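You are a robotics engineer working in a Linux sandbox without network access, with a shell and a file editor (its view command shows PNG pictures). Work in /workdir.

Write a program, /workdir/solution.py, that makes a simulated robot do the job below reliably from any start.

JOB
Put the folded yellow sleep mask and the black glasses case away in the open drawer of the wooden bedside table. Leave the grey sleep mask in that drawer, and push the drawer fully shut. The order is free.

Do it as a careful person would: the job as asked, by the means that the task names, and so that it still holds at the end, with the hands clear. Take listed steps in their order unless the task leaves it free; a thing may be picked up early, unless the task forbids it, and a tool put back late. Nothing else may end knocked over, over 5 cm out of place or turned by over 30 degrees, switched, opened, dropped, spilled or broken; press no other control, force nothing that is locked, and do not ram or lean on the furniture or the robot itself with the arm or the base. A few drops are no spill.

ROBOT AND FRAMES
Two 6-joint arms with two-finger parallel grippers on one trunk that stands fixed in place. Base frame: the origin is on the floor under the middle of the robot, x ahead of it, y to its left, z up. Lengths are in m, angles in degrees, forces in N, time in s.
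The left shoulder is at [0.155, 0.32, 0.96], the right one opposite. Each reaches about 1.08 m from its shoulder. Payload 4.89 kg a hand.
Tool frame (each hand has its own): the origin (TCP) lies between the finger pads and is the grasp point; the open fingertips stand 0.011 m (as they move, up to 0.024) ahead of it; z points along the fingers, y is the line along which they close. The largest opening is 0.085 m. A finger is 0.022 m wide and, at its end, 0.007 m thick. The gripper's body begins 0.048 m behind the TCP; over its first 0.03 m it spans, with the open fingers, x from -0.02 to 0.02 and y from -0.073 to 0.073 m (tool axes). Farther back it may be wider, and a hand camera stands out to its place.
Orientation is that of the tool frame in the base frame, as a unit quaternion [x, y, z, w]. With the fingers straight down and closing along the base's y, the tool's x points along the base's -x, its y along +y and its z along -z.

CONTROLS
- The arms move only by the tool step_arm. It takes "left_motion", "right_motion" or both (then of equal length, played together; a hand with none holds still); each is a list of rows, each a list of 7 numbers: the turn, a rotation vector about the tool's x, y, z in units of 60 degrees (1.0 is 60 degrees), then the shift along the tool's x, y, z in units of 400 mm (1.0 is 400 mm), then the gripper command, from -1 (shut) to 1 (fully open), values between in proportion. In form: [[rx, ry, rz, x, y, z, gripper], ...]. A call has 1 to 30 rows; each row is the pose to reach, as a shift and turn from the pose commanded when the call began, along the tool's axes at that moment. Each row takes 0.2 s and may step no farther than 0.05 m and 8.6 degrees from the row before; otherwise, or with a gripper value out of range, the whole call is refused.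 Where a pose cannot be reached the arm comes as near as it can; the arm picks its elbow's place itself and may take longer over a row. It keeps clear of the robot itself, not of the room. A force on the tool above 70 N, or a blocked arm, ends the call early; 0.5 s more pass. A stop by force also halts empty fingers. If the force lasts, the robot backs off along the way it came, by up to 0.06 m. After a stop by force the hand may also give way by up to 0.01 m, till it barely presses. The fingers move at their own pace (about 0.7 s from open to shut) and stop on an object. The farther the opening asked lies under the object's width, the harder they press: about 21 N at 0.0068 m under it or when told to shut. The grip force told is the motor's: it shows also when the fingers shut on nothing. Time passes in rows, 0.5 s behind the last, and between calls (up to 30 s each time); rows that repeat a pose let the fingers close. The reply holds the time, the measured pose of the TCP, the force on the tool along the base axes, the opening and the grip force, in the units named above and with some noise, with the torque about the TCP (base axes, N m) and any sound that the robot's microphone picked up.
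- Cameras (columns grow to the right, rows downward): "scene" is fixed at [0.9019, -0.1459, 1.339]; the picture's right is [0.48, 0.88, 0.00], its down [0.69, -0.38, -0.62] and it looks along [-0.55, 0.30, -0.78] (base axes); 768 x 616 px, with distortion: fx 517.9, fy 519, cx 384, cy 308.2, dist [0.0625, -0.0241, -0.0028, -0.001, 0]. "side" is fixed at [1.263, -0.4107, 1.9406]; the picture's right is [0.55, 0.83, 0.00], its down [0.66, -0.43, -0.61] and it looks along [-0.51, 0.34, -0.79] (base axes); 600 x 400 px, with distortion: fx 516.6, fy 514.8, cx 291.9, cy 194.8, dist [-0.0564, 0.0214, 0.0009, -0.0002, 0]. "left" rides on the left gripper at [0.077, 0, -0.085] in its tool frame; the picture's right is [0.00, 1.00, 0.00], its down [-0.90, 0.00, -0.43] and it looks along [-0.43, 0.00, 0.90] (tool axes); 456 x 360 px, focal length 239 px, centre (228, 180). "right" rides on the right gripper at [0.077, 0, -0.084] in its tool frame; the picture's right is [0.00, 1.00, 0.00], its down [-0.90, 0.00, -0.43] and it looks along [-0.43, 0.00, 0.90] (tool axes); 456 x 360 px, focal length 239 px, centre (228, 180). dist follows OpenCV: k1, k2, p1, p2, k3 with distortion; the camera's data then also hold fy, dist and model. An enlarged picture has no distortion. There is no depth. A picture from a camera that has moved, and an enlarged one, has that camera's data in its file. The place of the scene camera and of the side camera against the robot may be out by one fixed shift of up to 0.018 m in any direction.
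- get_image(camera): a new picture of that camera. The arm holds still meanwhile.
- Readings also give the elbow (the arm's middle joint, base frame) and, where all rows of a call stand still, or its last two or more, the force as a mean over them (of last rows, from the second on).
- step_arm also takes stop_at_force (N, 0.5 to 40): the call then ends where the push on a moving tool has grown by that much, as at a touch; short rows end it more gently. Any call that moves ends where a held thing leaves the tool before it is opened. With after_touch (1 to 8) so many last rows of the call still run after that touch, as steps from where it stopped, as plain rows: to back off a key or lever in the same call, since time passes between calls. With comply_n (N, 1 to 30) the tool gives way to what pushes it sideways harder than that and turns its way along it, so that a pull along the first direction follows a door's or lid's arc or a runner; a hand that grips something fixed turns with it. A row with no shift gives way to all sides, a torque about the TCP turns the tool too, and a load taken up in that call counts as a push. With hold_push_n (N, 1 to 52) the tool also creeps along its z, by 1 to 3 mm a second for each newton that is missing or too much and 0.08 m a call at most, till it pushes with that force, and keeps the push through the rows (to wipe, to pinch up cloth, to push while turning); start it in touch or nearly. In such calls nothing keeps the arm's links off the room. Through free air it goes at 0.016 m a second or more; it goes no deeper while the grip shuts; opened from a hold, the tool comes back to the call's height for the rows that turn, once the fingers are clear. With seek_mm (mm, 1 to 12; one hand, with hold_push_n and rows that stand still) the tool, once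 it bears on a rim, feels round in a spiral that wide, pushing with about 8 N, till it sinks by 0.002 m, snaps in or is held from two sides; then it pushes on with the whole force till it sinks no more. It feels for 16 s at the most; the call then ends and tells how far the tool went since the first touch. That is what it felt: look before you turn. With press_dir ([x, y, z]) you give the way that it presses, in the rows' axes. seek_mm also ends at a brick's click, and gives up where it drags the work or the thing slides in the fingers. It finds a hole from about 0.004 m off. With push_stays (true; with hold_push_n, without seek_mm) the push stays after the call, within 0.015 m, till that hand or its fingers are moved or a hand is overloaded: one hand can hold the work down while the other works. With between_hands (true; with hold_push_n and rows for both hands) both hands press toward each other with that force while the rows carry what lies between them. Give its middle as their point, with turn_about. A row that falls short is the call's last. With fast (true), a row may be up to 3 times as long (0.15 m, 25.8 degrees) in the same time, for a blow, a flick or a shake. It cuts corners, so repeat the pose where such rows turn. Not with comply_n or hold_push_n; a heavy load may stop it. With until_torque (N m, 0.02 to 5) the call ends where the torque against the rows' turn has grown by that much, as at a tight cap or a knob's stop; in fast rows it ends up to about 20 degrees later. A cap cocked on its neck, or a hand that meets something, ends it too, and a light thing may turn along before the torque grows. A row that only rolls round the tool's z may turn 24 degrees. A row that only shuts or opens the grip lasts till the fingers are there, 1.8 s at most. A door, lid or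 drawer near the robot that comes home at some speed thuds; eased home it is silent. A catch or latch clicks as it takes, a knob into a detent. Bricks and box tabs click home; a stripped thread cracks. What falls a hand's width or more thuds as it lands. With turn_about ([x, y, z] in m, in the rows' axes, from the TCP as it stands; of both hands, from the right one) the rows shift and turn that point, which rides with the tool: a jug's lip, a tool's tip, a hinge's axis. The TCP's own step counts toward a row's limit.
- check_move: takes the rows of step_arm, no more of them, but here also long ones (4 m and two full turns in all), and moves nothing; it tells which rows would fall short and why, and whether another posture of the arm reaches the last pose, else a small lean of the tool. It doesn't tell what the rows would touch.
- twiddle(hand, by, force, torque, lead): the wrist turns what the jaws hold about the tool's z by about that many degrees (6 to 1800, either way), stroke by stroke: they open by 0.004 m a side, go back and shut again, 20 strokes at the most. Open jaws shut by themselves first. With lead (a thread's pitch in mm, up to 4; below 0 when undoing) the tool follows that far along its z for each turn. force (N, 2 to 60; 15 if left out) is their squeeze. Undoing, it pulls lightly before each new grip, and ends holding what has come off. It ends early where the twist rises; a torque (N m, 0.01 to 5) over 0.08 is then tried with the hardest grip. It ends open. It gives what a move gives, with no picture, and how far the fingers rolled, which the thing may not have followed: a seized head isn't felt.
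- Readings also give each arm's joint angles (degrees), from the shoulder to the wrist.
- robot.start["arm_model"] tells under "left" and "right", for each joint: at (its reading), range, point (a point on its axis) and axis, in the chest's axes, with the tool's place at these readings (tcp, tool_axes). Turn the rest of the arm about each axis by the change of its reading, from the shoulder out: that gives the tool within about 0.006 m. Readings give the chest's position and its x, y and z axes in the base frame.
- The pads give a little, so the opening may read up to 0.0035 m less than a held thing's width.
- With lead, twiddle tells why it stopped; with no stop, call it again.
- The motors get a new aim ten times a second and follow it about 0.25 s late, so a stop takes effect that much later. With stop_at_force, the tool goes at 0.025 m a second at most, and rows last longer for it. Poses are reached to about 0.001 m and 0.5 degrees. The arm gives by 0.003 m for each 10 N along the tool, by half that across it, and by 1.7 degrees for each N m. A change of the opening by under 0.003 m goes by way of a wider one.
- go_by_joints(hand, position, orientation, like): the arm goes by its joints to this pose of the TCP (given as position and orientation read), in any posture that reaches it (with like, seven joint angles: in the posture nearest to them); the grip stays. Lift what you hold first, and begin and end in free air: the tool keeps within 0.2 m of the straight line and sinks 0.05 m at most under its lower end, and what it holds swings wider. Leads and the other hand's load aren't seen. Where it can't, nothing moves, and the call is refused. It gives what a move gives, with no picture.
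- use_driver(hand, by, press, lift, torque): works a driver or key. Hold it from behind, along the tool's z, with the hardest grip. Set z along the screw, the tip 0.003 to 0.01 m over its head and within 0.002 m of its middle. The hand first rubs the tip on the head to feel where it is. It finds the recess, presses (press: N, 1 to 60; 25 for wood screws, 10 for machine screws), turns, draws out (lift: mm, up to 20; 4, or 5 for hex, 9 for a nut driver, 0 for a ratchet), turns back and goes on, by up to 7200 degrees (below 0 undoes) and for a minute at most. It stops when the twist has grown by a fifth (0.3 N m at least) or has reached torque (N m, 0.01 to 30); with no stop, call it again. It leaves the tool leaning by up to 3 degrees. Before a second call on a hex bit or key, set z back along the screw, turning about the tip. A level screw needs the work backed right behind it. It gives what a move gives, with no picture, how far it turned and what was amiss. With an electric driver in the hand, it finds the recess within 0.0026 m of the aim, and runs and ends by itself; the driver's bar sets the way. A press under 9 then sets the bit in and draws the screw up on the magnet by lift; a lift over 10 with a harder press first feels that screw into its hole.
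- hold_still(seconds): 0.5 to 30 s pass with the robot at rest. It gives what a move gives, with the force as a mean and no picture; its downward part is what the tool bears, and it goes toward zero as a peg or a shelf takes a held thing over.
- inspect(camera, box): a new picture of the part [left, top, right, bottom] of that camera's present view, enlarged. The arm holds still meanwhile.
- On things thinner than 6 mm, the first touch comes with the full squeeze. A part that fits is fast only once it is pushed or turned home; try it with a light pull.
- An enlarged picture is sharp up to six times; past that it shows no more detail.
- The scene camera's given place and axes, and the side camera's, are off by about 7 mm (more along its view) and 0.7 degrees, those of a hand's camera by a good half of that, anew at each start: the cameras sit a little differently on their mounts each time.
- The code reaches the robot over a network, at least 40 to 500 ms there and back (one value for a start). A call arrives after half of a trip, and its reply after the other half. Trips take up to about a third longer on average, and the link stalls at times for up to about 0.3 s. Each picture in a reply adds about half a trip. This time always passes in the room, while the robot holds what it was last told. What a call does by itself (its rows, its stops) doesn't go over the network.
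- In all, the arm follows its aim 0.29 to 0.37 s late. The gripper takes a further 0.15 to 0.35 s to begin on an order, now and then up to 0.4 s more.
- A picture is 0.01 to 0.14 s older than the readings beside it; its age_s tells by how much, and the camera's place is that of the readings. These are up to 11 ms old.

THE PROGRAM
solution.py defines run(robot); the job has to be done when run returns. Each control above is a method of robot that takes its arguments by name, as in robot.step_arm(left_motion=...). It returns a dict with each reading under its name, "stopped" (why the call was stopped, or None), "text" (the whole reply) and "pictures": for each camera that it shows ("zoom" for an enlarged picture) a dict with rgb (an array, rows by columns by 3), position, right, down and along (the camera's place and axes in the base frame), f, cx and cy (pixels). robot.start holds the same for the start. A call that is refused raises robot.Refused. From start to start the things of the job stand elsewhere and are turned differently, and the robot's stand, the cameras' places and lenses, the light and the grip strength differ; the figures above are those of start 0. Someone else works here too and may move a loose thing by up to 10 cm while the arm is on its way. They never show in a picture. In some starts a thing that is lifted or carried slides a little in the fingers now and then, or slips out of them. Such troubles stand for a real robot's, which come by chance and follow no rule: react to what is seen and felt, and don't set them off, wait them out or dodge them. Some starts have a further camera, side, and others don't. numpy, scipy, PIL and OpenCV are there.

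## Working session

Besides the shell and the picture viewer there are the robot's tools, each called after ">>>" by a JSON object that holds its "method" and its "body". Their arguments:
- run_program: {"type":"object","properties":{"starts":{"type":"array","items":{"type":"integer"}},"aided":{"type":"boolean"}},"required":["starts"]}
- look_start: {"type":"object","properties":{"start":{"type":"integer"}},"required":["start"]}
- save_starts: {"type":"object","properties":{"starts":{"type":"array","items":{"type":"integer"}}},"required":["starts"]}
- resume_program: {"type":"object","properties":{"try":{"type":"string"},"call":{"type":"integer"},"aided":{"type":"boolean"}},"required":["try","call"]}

Start 0 reads:
time: 0.0
left_position: [0.4691, 0.6232, 0.7175]
left_orientation: [0.0, 1.0, 0.0, 0.0]
left_contact_force: [0.2, -0.1, -0.8]
left_moment: [0.0, -0.03, -0.02]
left_grip_width: 0.0851
left_grip_force: 0.1
left_joint angles: [-43.4, 29.4, 0.0, 131.5, 161.0, 90.0, -43.4]
left_elbow: [0.2146, 0.5587, 1.3299]
right_position: [0.5538, 0.0855, 0.7168]
right_orientation: [0.0, 1.0, 0.0, 0.0]
right_contact_force: [-0.1, -0.1, 0.6]
right_moment: [-0.02, -0.03, 0.0]
right_grip_width: 0.0854
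right_grip_force: 0.0
right_joint angles: [34.7, 48.9, 0.0, 86.9, 135.8, 90.0, 34.7]
right_elbow: [0.3167, -0.2331, 1.2372]
chest position: [-0.0, 0.0, 0.96]
chest axes: [[1.0, 0.0004, 0.0], [-0.0004, 1.0, 0.0], [0.0, 0.0, 1.0]]
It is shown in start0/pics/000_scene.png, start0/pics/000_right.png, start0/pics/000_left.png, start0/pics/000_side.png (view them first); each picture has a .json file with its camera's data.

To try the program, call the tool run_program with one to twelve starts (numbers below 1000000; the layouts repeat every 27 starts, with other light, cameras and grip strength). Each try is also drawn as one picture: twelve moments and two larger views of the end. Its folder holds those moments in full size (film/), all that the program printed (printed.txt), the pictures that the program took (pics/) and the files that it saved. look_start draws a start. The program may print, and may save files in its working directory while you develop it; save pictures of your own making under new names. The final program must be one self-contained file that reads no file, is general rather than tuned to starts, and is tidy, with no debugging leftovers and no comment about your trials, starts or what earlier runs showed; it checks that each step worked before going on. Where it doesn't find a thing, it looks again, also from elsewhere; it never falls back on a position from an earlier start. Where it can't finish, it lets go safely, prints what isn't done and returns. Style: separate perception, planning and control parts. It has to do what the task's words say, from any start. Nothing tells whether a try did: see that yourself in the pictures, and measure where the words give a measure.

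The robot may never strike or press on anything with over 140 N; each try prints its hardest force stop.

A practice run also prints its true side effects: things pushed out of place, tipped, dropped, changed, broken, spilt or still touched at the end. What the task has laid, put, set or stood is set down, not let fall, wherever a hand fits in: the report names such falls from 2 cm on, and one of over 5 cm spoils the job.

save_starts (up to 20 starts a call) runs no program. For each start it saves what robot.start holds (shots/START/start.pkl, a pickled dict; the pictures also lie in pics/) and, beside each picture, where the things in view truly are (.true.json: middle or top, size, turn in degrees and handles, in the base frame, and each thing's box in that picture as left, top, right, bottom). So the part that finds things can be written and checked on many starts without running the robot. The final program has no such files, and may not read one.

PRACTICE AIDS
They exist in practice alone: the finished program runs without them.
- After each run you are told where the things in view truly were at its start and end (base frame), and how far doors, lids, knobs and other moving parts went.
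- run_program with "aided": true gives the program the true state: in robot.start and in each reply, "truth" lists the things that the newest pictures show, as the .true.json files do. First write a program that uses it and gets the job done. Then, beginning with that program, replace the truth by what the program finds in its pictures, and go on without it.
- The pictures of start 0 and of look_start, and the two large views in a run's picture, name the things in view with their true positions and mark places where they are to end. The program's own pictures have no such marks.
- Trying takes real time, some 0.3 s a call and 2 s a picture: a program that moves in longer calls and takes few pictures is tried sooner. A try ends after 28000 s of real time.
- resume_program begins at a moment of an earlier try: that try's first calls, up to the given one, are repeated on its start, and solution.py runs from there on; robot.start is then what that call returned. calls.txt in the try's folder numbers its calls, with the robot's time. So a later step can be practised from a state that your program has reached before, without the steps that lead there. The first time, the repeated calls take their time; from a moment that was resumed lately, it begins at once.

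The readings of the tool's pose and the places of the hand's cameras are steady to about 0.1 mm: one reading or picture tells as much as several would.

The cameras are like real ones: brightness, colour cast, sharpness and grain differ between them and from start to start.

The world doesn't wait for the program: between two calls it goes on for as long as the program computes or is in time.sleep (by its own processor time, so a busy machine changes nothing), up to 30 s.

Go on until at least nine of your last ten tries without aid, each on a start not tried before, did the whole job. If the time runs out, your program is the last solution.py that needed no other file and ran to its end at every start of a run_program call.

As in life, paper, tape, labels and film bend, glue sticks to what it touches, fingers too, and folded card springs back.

```bash
cd /workdir; ls -laR . | head -50; for f in start0/pics/*.json; do echo $f; cat $f; echo; done; nproc; free -g; python3 -V; pip list 2>/dev/null
```

```text
.:
total 16
drwxr-xr-x  4 agent agent 4096 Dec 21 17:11 .
drwxr-xr-x 22 root  root  4096 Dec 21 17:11 ..
drwxr-xr-x  2 agent agent 4096 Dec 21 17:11 pics
drwxr-xr-x  3 agent agent 4096 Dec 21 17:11 start0

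./pics:
total 8
drwxr-xr-x 2 agent agent 4096 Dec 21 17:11 .
drwxr-xr-x 4 agent agent 4096 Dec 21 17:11 ..

./start0:
total 12
drwxr-xr-x 3 agent agent 4096 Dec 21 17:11 .
drwxr-xr-x 4 agent agent 4096 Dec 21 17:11 ..
drwxr-xr-x 2 agent agent 4096 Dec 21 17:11 pics

./start0/pics:
total 1308
drwxr-xr-x 2 agent agent   4096 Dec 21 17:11 .
drwxr-xr-x 3 agent agent   4096 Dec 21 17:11 ..
-rw-r--r-- 1 agent agent    191 Jan  1  1970 000_left.json
-rw-r--r-- 1 agent agent 194693 Jan  1  1970 000_left.png
-rw-r--r-- 1 agent agent    195 Jan  1  1970 000_right.json
-rw-r--r-- 1 agent agent 219639 Jan  1  1970 000_right.png
-rw-r--r-- 1 agent agent    276 Jan  1  1970 000_scene.json
-rw-r--r-- 1 agent agent 581539 Jan  1  1970 000_scene.png
-rw-r--r-- 1 agent agent    272 Jan  1  1970 000_side.json
-rw-r--r-- 1 agent agent 312746 Jan  1  1970 000_side.png
start0/pics/000_left.json
{"position": [0.392, 0.6244, 0.8013], "right": [-0.0015, 1.0, -0.0008], "down": [0.9019, 0.0017, 0.432], "along": [0.432, -0.0, -0.9019], "f": 239.2, "cx": 228.0, "cy": 180.0, "age_s": 0.052}
start0/pics/000_right.json
{"position": [0.4773, 0.0852, 0.8016], "right": [-0.0021, 1.0, -0.0005], "down": [0.9019, 0.002, 0.4319], "along": [0.4319, 0.0004, -0.9019], "f": 239.2, "cx": 228.0, "cy": 180.0, "age_s": 0.039}
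start0/pics/000_scene.json
{"position": [0.9019, -0.1459, 1.339], "right": [0.4806, 0.8769, 0.0], "down": [0.6868, -0.3764, -0.6218], "along": [-0.5453, 0.2988, -0.7831], "f": 517.9, "cx": 384.0, "cy": 308.2, "fy": 519.0, "dist": [0.0625, -0.0241, -0.0028, -0.001, 0], "model": "radial", "age_s": 0.037}
start0/pics/000_side.json
{"position": [1.263, -0.4107, 1.9406], "right": [0.5504, 0.8349, 0.0], "down": [0.659, -0.4344, -0.614], "along": [-0.5127, 0.338, -0.7893], "f": 516.6, "cx": 291.9, "cy": 194.8, "fy": 514.8, "dist": [-0.0564, 0.0214, 0.0009, -0.0002, 0], "model": "radial", "age_s": 0.04}
2
               total        used        free      shared  buff/cache   available
Mem:               3           0           3           0           0           3
Swap:              0           0           0
Python 3.13.15
```

View /workdir/start0/pics/000_scene.png

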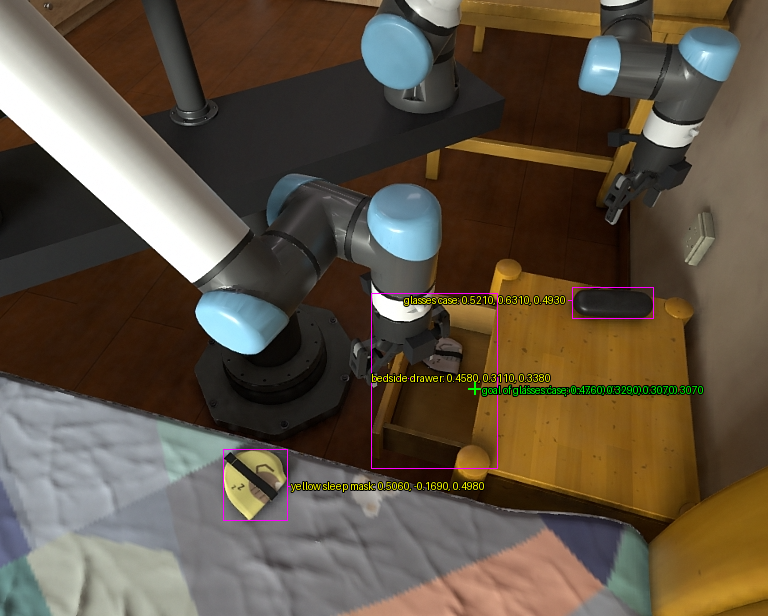

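View /workdir/start0/pics/000_side.png

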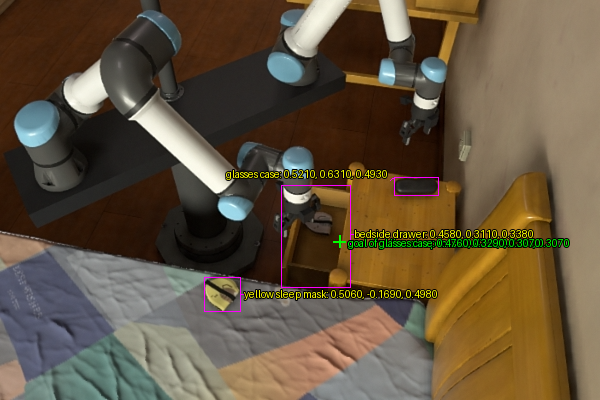

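View /workdir/start0/pics/000_left.png

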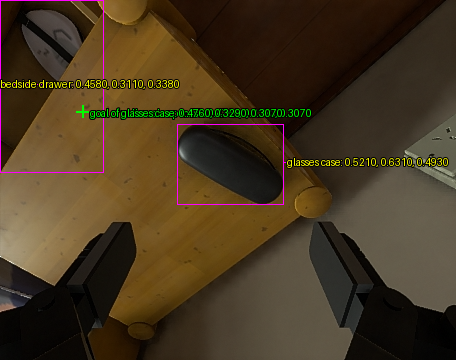

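View /workdir/start0/pics/000_right.png

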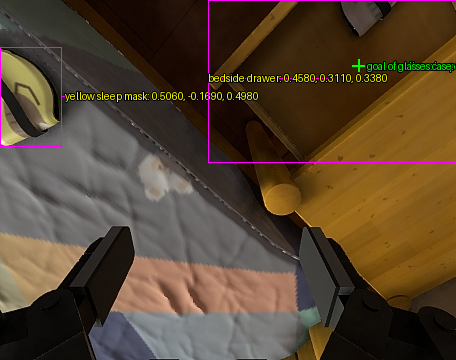

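>>> {"method": "save_starts", "body": {"starts": [0,1,2,3,4,5,6,7,8,9,10,11,12,13,14,15,16,17,18,19]}}

```text
shots/0: start.pkl, pics/000_scene.true.json, pics/000_right.true.json, pics/000_left.true.json, pics/000_side.true.json
shots/1: start.pkl, pics/000_scene.true.json, pics/000_right.true.json, pics/000_left.true.json, pics/000_side.true.json
shots/2: start.pkl, pics/000_scene.true.json, pics/000_right.true.json, pics/000_left.true.json, pics/000_side.true.json
shots/3: start.pkl, pics/000_scene.true.json, pics/000_right.true.json, pics/000_left.true.json, pics/000_side.true.json
shots/4: start.pkl, pics/000_scene.true.json, pics/000_right.true.json, pics/000_left.true.json, pics/000_side.true.json
shots/5: start.pkl, pics/000_scene.true.json, pics/000_right.true.json, pics/000_left.true.json, pics/000_side.true.json
shots/6: start.pkl, pics/000_scene.true.json, pics/000_right.true.json, pics/000_left.true.json, pics/000_side.true.json
shots/7: start.pkl, pics/000_scene.true.json, pics/000_right.true.json, pics/000_left.true.json, pics/000_side.true.json
shots/8: start.pkl, pics/000_scene.true.json, pics/000_right.true.json, pics/000_left.true.json, pics/000_side.true.json
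shots/9: start.pkl, pics/000_scene.true.json, pics/000_right.true.json, pics/000_left.true.json, pics/000_side.true.json
shots/10: start.pkl, pics/000_scene.true.json, pics/000_right.true.json, pics/000_left.true.json, pics/000_side.true.json
shots/11: start.pkl, pics/000_scene.true.json, pics/000_right.true.json, pics/000_left.true.json, pics/000_side.true.json
shots/12: start.pkl, pics/000_scene.true.json, pics/000_right.true.json, pics/000_left.true.json, pics/000_side.true.json
shots/13: start.pkl, pics/000_scene.true.json, pics/000_right.true.json, pics/000_left.true.json, pics/000_side.true.json
shots/14: start.pkl, pics/000_scene.true.json, pics/000_right.true.json, pics/000_left.true.json, pics/000_side.true.json
shots/15: start.pkl, pics/000_scene.true.json, pics/000_right.true.json, pics/000_left.true.json, pics/000_side.true.json
shots/16: start.pkl, pics/000_scene.true.json, pics/000_right.true.json, pics/000_left.true.json, pics/000_side.true.json
shots/17: start.pkl, pics/000_scene.true.json, pics/000_right.true.json, pics/000_left.true.json, pics/000_side.true.json
shots/18: start.pkl, pics/000_scene.true.json, pics/000_right.true.json, pics/000_left.true.json, pics/000_side.true.json
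shots/19: start.pkl, pics/000_scene.true.json, pics/000_right.true.json, pics/000_left.true.json, pics/000_side.true.json
```

>>> {"method": "save_starts", "body": {"starts": [20,21,22,23,24,25,26,27,28,29,30,31,32,33,34,35,36,37,38,39]}}

```text
shots/20: start.pkl, pics/000_scene.true.json, pics/000_right.true.json, pics/000_left.true.json, pics/000_side.true.json
shots/21: start.pkl, pics/000_scene.true.json, pics/000_right.true.json, pics/000_left.true.json, pics/000_side.true.json
shots/22: start.pkl, pics/000_scene.true.json, pics/000_right.true.json, pics/000_left.true.json, pics/000_side.true.json
shots/23: start.pkl, pics/000_scene.true.json, pics/000_right.true.json, pics/000_left.true.json, pics/000_side.true.json
shots/24: start.pkl, pics/000_scene.true.json, pics/000_right.true.json, pics/000_left.true.json, pics/000_side.true.json
shots/25: start.pkl, pics/000_scene.true.json, pics/000_right.true.json, pics/000_left.true.json, pics/000_side.true.json
shots/26: start.pkl, pics/000_scene.true.json, pics/000_right.true.json, pics/000_left.true.json, pics/000_side.true.json
shots/27: start.pkl, pics/000_scene.true.json, pics/000_right.true.json, pics/000_left.true.json, pics/000_side.true.json
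shots/28: start.pkl, pics/000_scene.true.json, pics/000_right.true.json, pics/000_left.true.json, pics/000_side.true.json
shots/29: start.pkl, pics/000_scene.true.json, pics/000_right.true.json, pics/000_left.true.json, pics/000_side.true.json
shots/30: start.pkl, pics/000_scene.true.json, pics/000_right.true.json, pics/000_left.true.json, pics/000_side.true.json
shots/31: start.pkl, pics/000_scene.true.json, pics/000_right.true.json, pics/000_left.true.json, pics/000_side.true.json
shots/32: start.pkl, pics/000_scene.true.json, pics/000_right.true.json, pics/000_left.true.json, pics/000_side.true.json
shots/33: start.pkl, pics/000_scene.true.json, pics/000_right.true.json, pics/000_left.true.json, pics/000_side.true.json
shots/34: start.pkl, pics/000_scene.true.json, pics/000_right.true.json, pics/000_left.true.json, pics/000_side.true.json
shots/35: start.pkl, pics/000_scene.true.json, pics/000_right.true.json, pics/000_left.true.json, pics/000_side.true.json
shots/36: start.pkl, pics/000_scene.true.json, pics/000_right.true.json, pics/000_left.true.json, pics/000_side.true.json
shots/37: start.pkl, pics/000_scene.true.json, pics/000_right.true.json, pics/000_left.true.json, pics/000_side.true.json
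shots/38: start.pkl, pics/000_scene.true.json, pics/000_right.true.json, pics/000_left.true.json, pics/000_side.true.json
shots/39: start.pkl, pics/000_scene.true.json, pics/000_right.true.json, pics/000_left.true.json, pics/000_side.true.json
```

```bash
cd /workdir; ls shots/0 shots/0/pics; for f in shots/0/pics/*.true.json; do echo $f; cat $f; echo; done; python3 -c "
import pickle
d=pickle.load(open('shots/0/start.pkl','rb'))
for k,v in d.items():
    if k=='pictures':
        for c,p in v.items(): print(c,{a:(b if a!='rgb' else b.shape) for a,b in p.items()})
    else: print(k,':',v)
import cv2,scipy,numpy,PIL
print(cv2.__version__,scipy.__version__,numpy.__version__)
"
```

```text
shots/0:
pics
start.pkl

shots/0/pics:
000_left.json
000_left.png
000_left.true.json
000_right.json
000_right.png
000_right.true.json
000_scene.json
000_scene.png
000_scene.true.json
000_side.json
000_side.png
000_side.true.json
shots/0/pics/000_left.true.json
{"time_s": 0.0, "things": [{"name": "yellow sleep mask", "centre": [0.506, -0.169, 0.498], "corners": [[0.538, -0.119, 0.5], [0.469, -0.138, 0.493], [0.456, -0.198, 0.5], [0.569, -0.195, 0.5]], "top_z": 0.51}, {"name": "bedside drawer", "top": [0.476, 0.329, 0.307], "size": [0.344, 0.315], "yaw": -45.0}, {"name": "glasses case", "centre": [0.521, 0.631, 0.493], "size": [0.159, 0.064, 0.04], "yaw": -123.0, "tilt": 1, "foot_top_z": [0.472, 0.514], "box": [177, 124, 283, 204]}, {"name": "bedside drawer", "centre": [0.458, 0.311, 0.338], "handles": [[0.341, 0.194, 0.352]], "moves": "slides", "axis": [-0.71, -0.71, 0.0], "now": 0.198, "shut_open": [0.0, 0.27], "box": [0, 0, 103, 172]}]}
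shots/0/pics/000_right.true.json
{"time_s": 0.0, "things": [{"name": "yellow sleep mask", "centre": [0.506, -0.169, 0.498], "corners": [[0.538, -0.119, 0.5], [0.469, -0.138, 0.493], [0.456, -0.198, 0.5], [0.569, -0.195, 0.5]], "top_z": 0.51, "box": [0, 47, 61, 146]}, {"name": "bedside drawer", "top": [0.476, 0.329, 0.307], "size": [0.344, 0.315], "yaw": -45.0}, {"name": "glasses case", "centre": [0.521, 0.631, 0.493], "size": [0.159, 0.064, 0.04], "yaw": -123.0, "tilt": 1, "foot_top_z": [0.472, 0.514]}, {"name": "bedside drawer", "centre": [0.458, 0.311, 0.338], "handles": [[0.341, 0.194, 0.352]], "moves": "slides", "axis": [-0.71, -0.71, 0.0], "now": 0.198, "shut_open": [0.0, 0.27], "box": [208, 0, 456, 162]}]}
shots/0/pics/000_scene.true.json
{"time_s": 0.0, "things": [{"name": "yellow sleep mask", "centre": [0.506, -0.169, 0.498], "corners": [[0.538, -0.119, 0.5], [0.469, -0.138, 0.493], [0.456, -0.198, 0.5], [0.569, -0.195, 0.5]], "top_z": 0.51, "box": [223, 449, 287, 520]}, {"name": "bedside drawer", "top": [0.476, 0.329, 0.307], "size": [0.344, 0.315], "yaw": -45.0}, {"name": "glasses case", "centre": [0.521, 0.631, 0.493], "size": [0.159, 0.064, 0.04], "yaw": -123.0, "tilt": 1, "foot_top_z": [0.472, 0.514], "box": [572, 287, 653, 318]}, {"name": "bedside drawer", "centre": [0.458, 0.311, 0.338], "handles": [[0.341, 0.194, 0.352]], "moves": "slides", "axis": [-0.71, -0.71, 0.0], "now": 0.198, "shut_open": [0.0, 0.27], "box": [371, 293, 497, 468]}]}
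shots/0/pics/000_side.true.json
{"time_s": 0.0, "things": [{"name": "yellow sleep mask", "centre": [0.506, -0.169, 0.498], "corners": [[0.538, -0.119, 0.5], [0.469, -0.138, 0.493], [0.456, -0.198, 0.5], [0.569, -0.195, 0.5]], "top_z": 0.51, "box": [204, 277, 240, 311]}, {"name": "bedside drawer", "top": [0.476, 0.329, 0.307], "size": [0.344, 0.315], "yaw": -45.0}, {"name": "glasses case", "centre": [0.521, 0.631, 0.493], "size": [0.159, 0.064, 0.04], "yaw": -123.0, "tilt": 1, "foot_top_z": [0.472, 0.514], "box": [394, 177, 438, 195]}, {"name": "bedside drawer", "centre": [0.458, 0.311, 0.338], "handles": [[0.341, 0.194, 0.352]], "moves": "slides", "axis": [-0.71, -0.71, 0.0], "now": 0.198, "shut_open": [0.0, 0.27], "box": [281, 185, 350, 287]}]}
stopped : None
text : time: 0.0
left_position: [0.4691, 0.6232, 0.7175]
left_orientation: [0.0, 1.0, 0.0, 0.0]
left_contact_force: [0.2, -0.1, -0.8]
left_moment: [0.0, -0.03, -0.02]
left_grip_width: 0.0851
left_grip_force: 0.1
left_joint angles: [-43.4, 29.4, 0.0, 131.5, 161.0, 90.0, -43.4]
left_elbow: [0.2146, 0.5587, 1.3299]
right_position: [0.5538, 0.0855, 0.7168]
right_orientation: [0.0, 1.0, 0.0, 0.0]
right_contact_force: [-0.1, -0.1, 0.6]
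right_moment: [-0.02, -0.03, 0.0]
right_grip_width: 0.0854
right_grip_force: 0.0
right_joint angles: [34.7, 48.9, 0.0, 86.9, 135.8, 90.0, 34.7]
right_elbow: [0.3167, -0.2331, 1.2372]
chest position: [-0.0, 0.0, 0.96]
chest axes: [[1.0, 0.0004, 0.0], [-0.0004, 1.0, 0.0], [0.0, 0.0, 1.0]]
time : 0.0
left_position : [0.4691, 0.6232, 0.7175]
left_orientation : [0.0, 1.0, 0.0, 0.0]
left_contact_force : [0.2, -0.1, -0.8]
left_moment : [0.0, -0.03, -0.02]
left_grip_width : 0.0851
left_grip_force : 0.1
left_joint angles : [-43.4, 29.4, 0.0, 131.5, 161.0, 90.0, -43.4]
left_elbow : [0.2146, 0.5587, 1.3299]
right_position : [0.5538, 0.0855, 0.7168]
right_orientation : [0.0, 1.0, 0.0, 0.0]
right_contact_force : [-0.1, -0.1, 0.6]
right_moment : [-0.02, -0.03, 0.0]
right_grip_width : 0.0854
right_grip_force : 0.0
right_joint angles : [34.7, 48.9, 0.0, 86.9, 135.8, 90.0, 34.7]
right_elbow : [0.3167, -0.2331, 1.2372]
chest position : [-0.0, 0.0, 0.96]
chest axes : [[1.0, 0.0004, 0.0], [-0.0004, 1.0, 0.0], [0.0, 0.0, 1.0]]
scene {'position': array([ 0.9019, -0.1459,  1.339 ]), 'right': array([0.4806, 0.8769, 0.    ]), 'down': array([ 0.6868, -0.3764, -0.6218]), 'along': array([-0.5453,  0.2988, -0.7831]), 'f': 517.9, 'cx': 384.0, 'cy': 308.2, 'fy': 519.0, 'dist': array([ 0.0625, -0.0241, -0.0028, -0.001 ,  0.    ]), 'model': 'radial', 'age_s': 0.037, 'rgb': (616, 768, 3)}
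right {'position': array([0.4773, 0.0852, 0.8016]), 'right': array([-2.1e-03,  1.0e+00, -5.0e-04]), 'down': array([0.9019, 0.002 , 0.4319]), 'along': array([ 4.319e-01,  4.000e-04, -9.019e-01]), 'f': 239.2, 'cx': 228.0, 'cy': 180.0, 'age_s': 0.039, 'rgb': (360, 456, 3)}
left {'position': array([0.392 , 0.6244, 0.8013]), 'right': array([-1.5e-03,  1.0e+00, -8.0e-04]), 'down': array([0.9019, 0.0017, 0.432 ]), 'along': array([ 0.432 , -0.    , -0.9019]), 'f': 239.2, 'cx': 228.0, 'cy': 180.0, 'age_s': 0.052, 'rgb': (360, 456, 3)}
side {'position': array([ 1.263 , -0.4107,  1.9406]), 'right': array([0.5504, 0.8349, 0.    ]), 'down': array([ 0.659 , -0.4344, -0.614 ]), 'along': array([-0.5127,  0.338 , -0.7893]), 'f': 516.6, 'cx': 291.9, 'cy': 194.8, 'fy': 514.8, 'dist': array([-0.0564,  0.0214,  0.0009, -0.0002,  0.    ]), 'model': 'radial', 'age_s': 0.04, 'rgb': (400, 600, 3)}
arm_model : {'left': {'at': [-43.42, 29.45, 0.0, 131.51, 160.96, 90.01, -43.43], 'range': [[-170.0, 170.0], [-95.0, 112.0], [0.0, 0.0], [2.0, 164.0], [-66.0, 273.0], [-170.0, 170.0], [-175.0, 175.0]], 'point': [[0.06, 0.42, 0.0], [0.1549, 0.3198, 0.0], [0.1549, 0.3198, 0.0], [0.2166, 0.5585, 0.3701], [0.3095, 0.6465, -0.0005], [0.3968, 0.5542, -0.0005], [0.4694, 0.623, -0.1005]], 'axis': [[0.0, 0.0, -1.0], [-0.6874, 0.7263, 0.0], [0.0, 0.0, 0.0], [-0.6874, 0.7263, 0.0], [0.6874, -0.7263, 0.0], [0.7263, 0.6874, 0.0001], [0.0, -0.0001, 1.0]], 'slides': [False, False, False, False, False, False, False], 'tcp': [0.4694, 0.623, -0.2425], 'tool_axes': [[-1.0, 0.0001, 0.0], [0.0001, 1.0, 0.0001], [0.0, 0.0001, -1.0]]}, 'right': {'at': [34.71, 48.89, 0.0, 86.86, 135.76, 89.99, 34.7], 'range': [[-170.0, 170.0], [-95.0, 112.0], [0.0, 0.0], [2.0, 164.0], [-66.0, 273.0], [-170.0, 170.0], [-175.0, 175.0]], 'point':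 [[0.06, -0.42, 0.0], [-0.0186, -0.3066, 0.0], [-0.0186, -0.3066, 0.0], [0.3192, -0.2319, 0.2795], [0.5441, -0.0761, -0.0013], [0.4718, 0.0283, -0.0013], [0.554, 0.0852, -0.1013]], 'axis': [[0.0, 0.0, 1.0], [-0.5694, 0.822, 0.0], [0.0, 0.0, 0.0], [-0.5694, 0.822, 0.0], [0.5694, -0.822, 0.0], [-0.822, -0.5694, -0.0002], [0.0, 0.0003, -1.0]], 'slides': [False, False, False, False, False, False, False], 'tcp': [0.554, 0.0853, -0.2434], 'tool_axes': [[-1.0, -0.0002, 0.0], [-0.0002, 1.0, 0.0003], [0.0, 0.0003, -1.0]]}}
4.12.0 1.16.1 2.3.5
```

```bash
cd /workdir; mkdir -p dev; cat > dev/mont.py <<'E'
import sys,cv2,numpy as np,pickle
def mont(ims,cols,w):
    out=[]
    for t,im in ims:
        h=int(im.shape[0]*w/im.shape[1]); im=cv2.resize(im,(w,h),interpolation=cv2.INTER_AREA if w<im.shape[1] else cv2.INTER_CUBIC)
        im=im.copy(); cv2.putText(im,str(t),(4,16),0,0.55,(0,255,0),2); out.append(im)
    H=max(i.shape[0] for i in out)
    out=[np.pad(i,((0,H-i.shape[0]),(0,0),(0,0))) for i in out]
    while len(out)%cols: out.append(np.zeros_like(out[0]))
    return np.vstack([np.hstack(out[i:i+cols]) for i in range(0,len(out),cols)])
if __name__=='__main__':
    cam=sys.argv[1]; ss=eval(sys.argv[2])
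    ims=[]
    for s in ss:
        d=pickle.load(open(f'shots/{s}/start.pkl','rb'))
        if cam in d['pictures']: ims.append((s,d['pictures'][cam]['rgb'][:,:,::-1]))
    cv2.imwrite(sys.argv[3],mont(ims,int(sys.argv[4]),int(sys.argv[5])))
E
python3 dev/mont.py scene "range(0,12)" dev/m1.png 4 480; python3 dev/mont.py scene "range(12,28)" dev/m2.png 4 480
python3 - <<'E'
import json,pickle,glob
for s in range(40):
    d=pickle.load(open(f'shots/{s}/start.pkl','rb'))
    T={}
    for f in glob.glob(f'shots/{s}/pics/*.true.json'):
        j=json.load(open(f))
        #print(j)
    print(s,list(d['pictures']),d['left_position'],d['right_position'],d['pictures']['scene']['position'],d.get('chest position'))
E
```

```text
0 ['scene', 'right', 'left', 'side'] [0.4691, 0.6232, 0.7175] [0.5538, 0.0855, 0.7168] [ 0.9019 -0.1459  1.339 ] [-0.0, 0.0, 0.96]
1 ['scene', 'right', 'left', 'side'] [0.5529, 0.5153, 0.6984] [0.5581, -0.0482, 0.7311] [ 0.8507 -0.499   1.1063] [0.0001, -0.0001, 0.9599]
2 ['scene', 'right', 'left', 'side'] [0.5253, 0.5026, 0.7524] [0.5601, -0.0108, 0.7721] [ 1.0346 -0.3973  1.0805] [-0.0, -0.0001, 0.96]
3 ['scene', 'right', 'left', 'side'] [0.4272, 0.5179, 0.6985] [0.5602, 0.0061, 0.7933] [ 1.1015 -0.6525  1.3268] [-0.0001, -0.0, 0.96]
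4 ['scene', 'right', 'left', 'side'] [0.5846, 0.3524, 0.7632] [0.6933, -0.1813, 0.7774] [ 0.29   -0.648   1.0925] [0.0001, -0.0, 0.96]
5 ['scene', 'right', 'left', 'side'] [0.4616, 0.5502, 0.7111] [0.6661, -0.0456, 0.7203] [ 0.3553 -0.6439  1.0052] [-0.0001, 0.0, 0.9603]
6 ['scene', 'right', 'left', 'side'] [0.7512, 0.2857, 0.7433] [0.5553, -0.2165, 0.7866] [ 0.1808 -0.7434  1.0807] [0.0, 0.0001, 0.96]
7 ['scene', 'right', 'left', 'side'] [0.3522, 0.5462, 0.7218] [0.559, 0.0397, 0.7805] [ 0.8945 -0.3015  1.2343] [0.0, 0.0, 0.9601]
8 ['scene', 'right', 'left', 'side'] [0.4615, 0.4017, 0.7923] [0.6931, -0.0767, 0.7234] [ 0.4185 -0.888   1.3641] [0.0001, -0.0, 0.96]
9 ['scene', 'right', 'left', 'side'] [0.642, 0.4572, 0.7003] [0.6591, -0.1125, 0.7412] [ 0.1298 -0.5726  1.0292] [0.0, -0.0, 0.96]
10 ['scene', 'right', 'left', 'side'] [0.4431, 0.6108, 0.7091] [0.5598, 0.0236, 0.7685] [ 0.7381 -0.533   1.0807] [0.0001, 0.0001, 0.96]
11 ['scene', 'right', 'left', 'side'] [0.4979, 0.5613, 0.7047] [0.5603, 0.0037, 0.7704] [0.0868 0.6787 1.1782] [0.0, 0.0002, 0.96]
12 ['scene', 'right', 'left', 'side'] [0.4008, 0.6142, 0.7641] [0.5582, 0.0499, 0.699] [ 0.383  -0.8922  1.8834] [0.0, 0.0001, 0.9599]
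13 ['scene', 'right', 'left', 'side'] [0.5896, 0.5443, 0.746] [0.5589, 0.0399, 0.7711] [ 1.0144 -0.7102  1.3574] [-0.0001, 0.0001, 0.9599]
14 ['scene', 'right', 'left', 'side'] [0.598, 0.478, 0.7247] [0.6642, -0.0772, 0.778] [ 0.2717 -0.4787  1.2425] [0.0, -0.0, 0.9599]
15 ['scene', 'right', 'left', 'side'] [0.5746, 0.4546, 0.7335] [0.6999, -0.1075, 0.7462] [ 0.2404 -1.0268  1.2235] [0.0001, -0.0001, 0.96]
16 ['scene', 'right', 'left', 'side'] [0.4235, 0.499, 0.7703] [0.5598, 0.0164, 0.7509] [ 0.9802 -0.4039  0.9973] [0.0002, 0.0, 0.9599]
17 ['scene', 'right', 'left', 'side'] [0.4715, 0.3972, 0.7245] [0.6155, -0.0123, 0.7317] [0.1008 0.5421 1.2903] [0.0001, -0.0, 0.96]
18 ['scene', 'right', 'left', 'side'] [0.4914, 0.6343, 0.7834] [0.6207, -0.0365, 0.6901] [0.0352 0.802  1.1551] [0.0002, 0.0001, 0.96]
19 ['scene', 'right', 'left', 'side'] [0.6184, 0.4713, 0.7051] [0.678, -0.0895, 0.7135] [ 0.1906 -0.6277  0.9905] [-0.0001, -0.0001, 0.96]
20 ['scene', 'right', 'left', 'side'] [0.5355, 0.4117, 0.7092] [0.557, -0.0598, 0.7624] [ 0.8948 -0.2509  1.2176] [0.0, -0.0001, 0.9598]
21 ['scene', 'right', 'left', 'side'] [0.5942, -0.0718, 0.7749] [0.4856, -0.5919, 0.7128] [ 0.7877 -1.1307  1.2104] [0.0001, -0.0, 0.9601]
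22 ['scene', 'right', 'left', 'side'] [0.4917, 0.5556, 0.7619] [0.5593, 0.0377, 0.7127] [ 0.8905 -0.4406  1.1244] [-0.0001, 0.0001, 0.96]
23 ['scene', 'right', 'left', 'side'] [0.4564, 0.6514, 0.7726] [0.5569, 0.063, 0.7661] [ 0.3688 -0.5495  1.1772] [0.0, 0.0001, 0.9601]
24 ['scene', 'right', 'left', 'side'] [0.5079, 0.5959, 0.7519] [0.56, 0.0232, 0.6937] [ 0.8929 -0.3967  1.1651] [0.0, -0.0001, 0.96]
25 ['scene', 'right', 'left', 'side'] [0.5779, 0.5127, 0.6972] [0.6612, -0.0132, 0.7358] [ 0.2528 -0.5651  1.1041] [0.0, 0.0, 0.9599]
26 ['scene', 'right', 'left', 'side'] [0.5126, 0.5257, 0.777] [0.56, 0.019, 0.7906] [ 0.4349 -0.5657  1.1166] [-0.0001, -0.0, 0.96]
27 ['scene', 'right', 'left', 'side'] [0.4938, 0.5111, 0.786] [0.5492, 0.1114, 0.7284] [ 0.9326 -0.4026  1.1386] [-0.0, -0.0001, 0.9601]
28 ['scene', 'right', 'left', 'side'] [0.644, 0.433, 0.7521] [0.6849, -0.1009, 0.7949] [ 0.9701 -0.4569  1.0407] [-0.0, -0.0, 0.9601]
29 ['scene', 'right', 'left', 'side'] [0.5161, 0.583, 0.7708] [0.5604, -0.0056, 0.7492] [ 0.1755 -0.5353  1.1199] [-0.0002, 0.0, 0.9601]
30 ['scene', 'right', 'left', 'side'] [0.5195, 0.6078, 0.75] [0.557, 0.063, 0.7263] [ 1.0209 -0.4206  1.0397] [0.0001, -0.0, 0.9601]
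31 ['scene', 'right', 'left', 'side'] [0.6464, 0.3093, 0.6964] [0.7299, -0.1682, 0.7322] [ 0.4017 -0.5702  1.1978] [0.0, -0.0002, 0.96]
32 ['scene', 'right', 'left', 'side'] [0.4464, 0.431, 0.7748] [0.6563, 0.0056, 0.7852] [ 0.515  -0.5623  1.1213] [0.0002, -0.0, 0.96]
33 ['scene', 'right', 'left', 'side'] [0.7027, 0.2541, 0.7895] [0.6395, -0.2411, 0.7089] [0.0979 0.612  1.1726] [0.0001, -0.0001, 0.9602]
34 ['scene', 'right', 'left', 'side'] [0.3677, 0.552, 0.7686] [0.5601, 0.0189, 0.6904] [ 1.1955 -0.492   1.3669] [-0.0001, -0.0001, 0.96]
35 ['scene', 'right', 'left', 'side'] [0.4314, 0.4093, 0.7253] [0.5599, 0.0172, 0.7621] [ 0.2505 -0.4713  1.2578] [0.0, -0.0001, 0.96]
36 ['scene', 'right', 'left', 'side'] [0.6172, 0.4708, 0.7963] [0.5786, -0.1379, 0.769] [ 0.2243 -0.6054  1.055 ] [-0.0001, 0.0, 0.96]
37 ['scene', 'right', 'left', 'side'] [0.4212, 0.5929, 0.6995] [0.5599, 0.0242, 0.7602] [ 0.2018 -0.412   1.2446] [0.0002, -0.0002, 0.96]
38 ['scene', 'right', 'left', 'side'] [0.4531, 0.5754, 0.7191] [0.5592, 0.0349, 0.7627] [ 0.2664 -0.5319  1.1756] [0.0001, 0.0002, 0.96]
39 ['scene', 'right', 'left', 'side'] [0.515, 0.6032, 0.7477] [0.5555, 0.076, 0.6921] [ 0.8228 -0.4163  1.1617] [-0.0, -0.0, 0.9601]
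```

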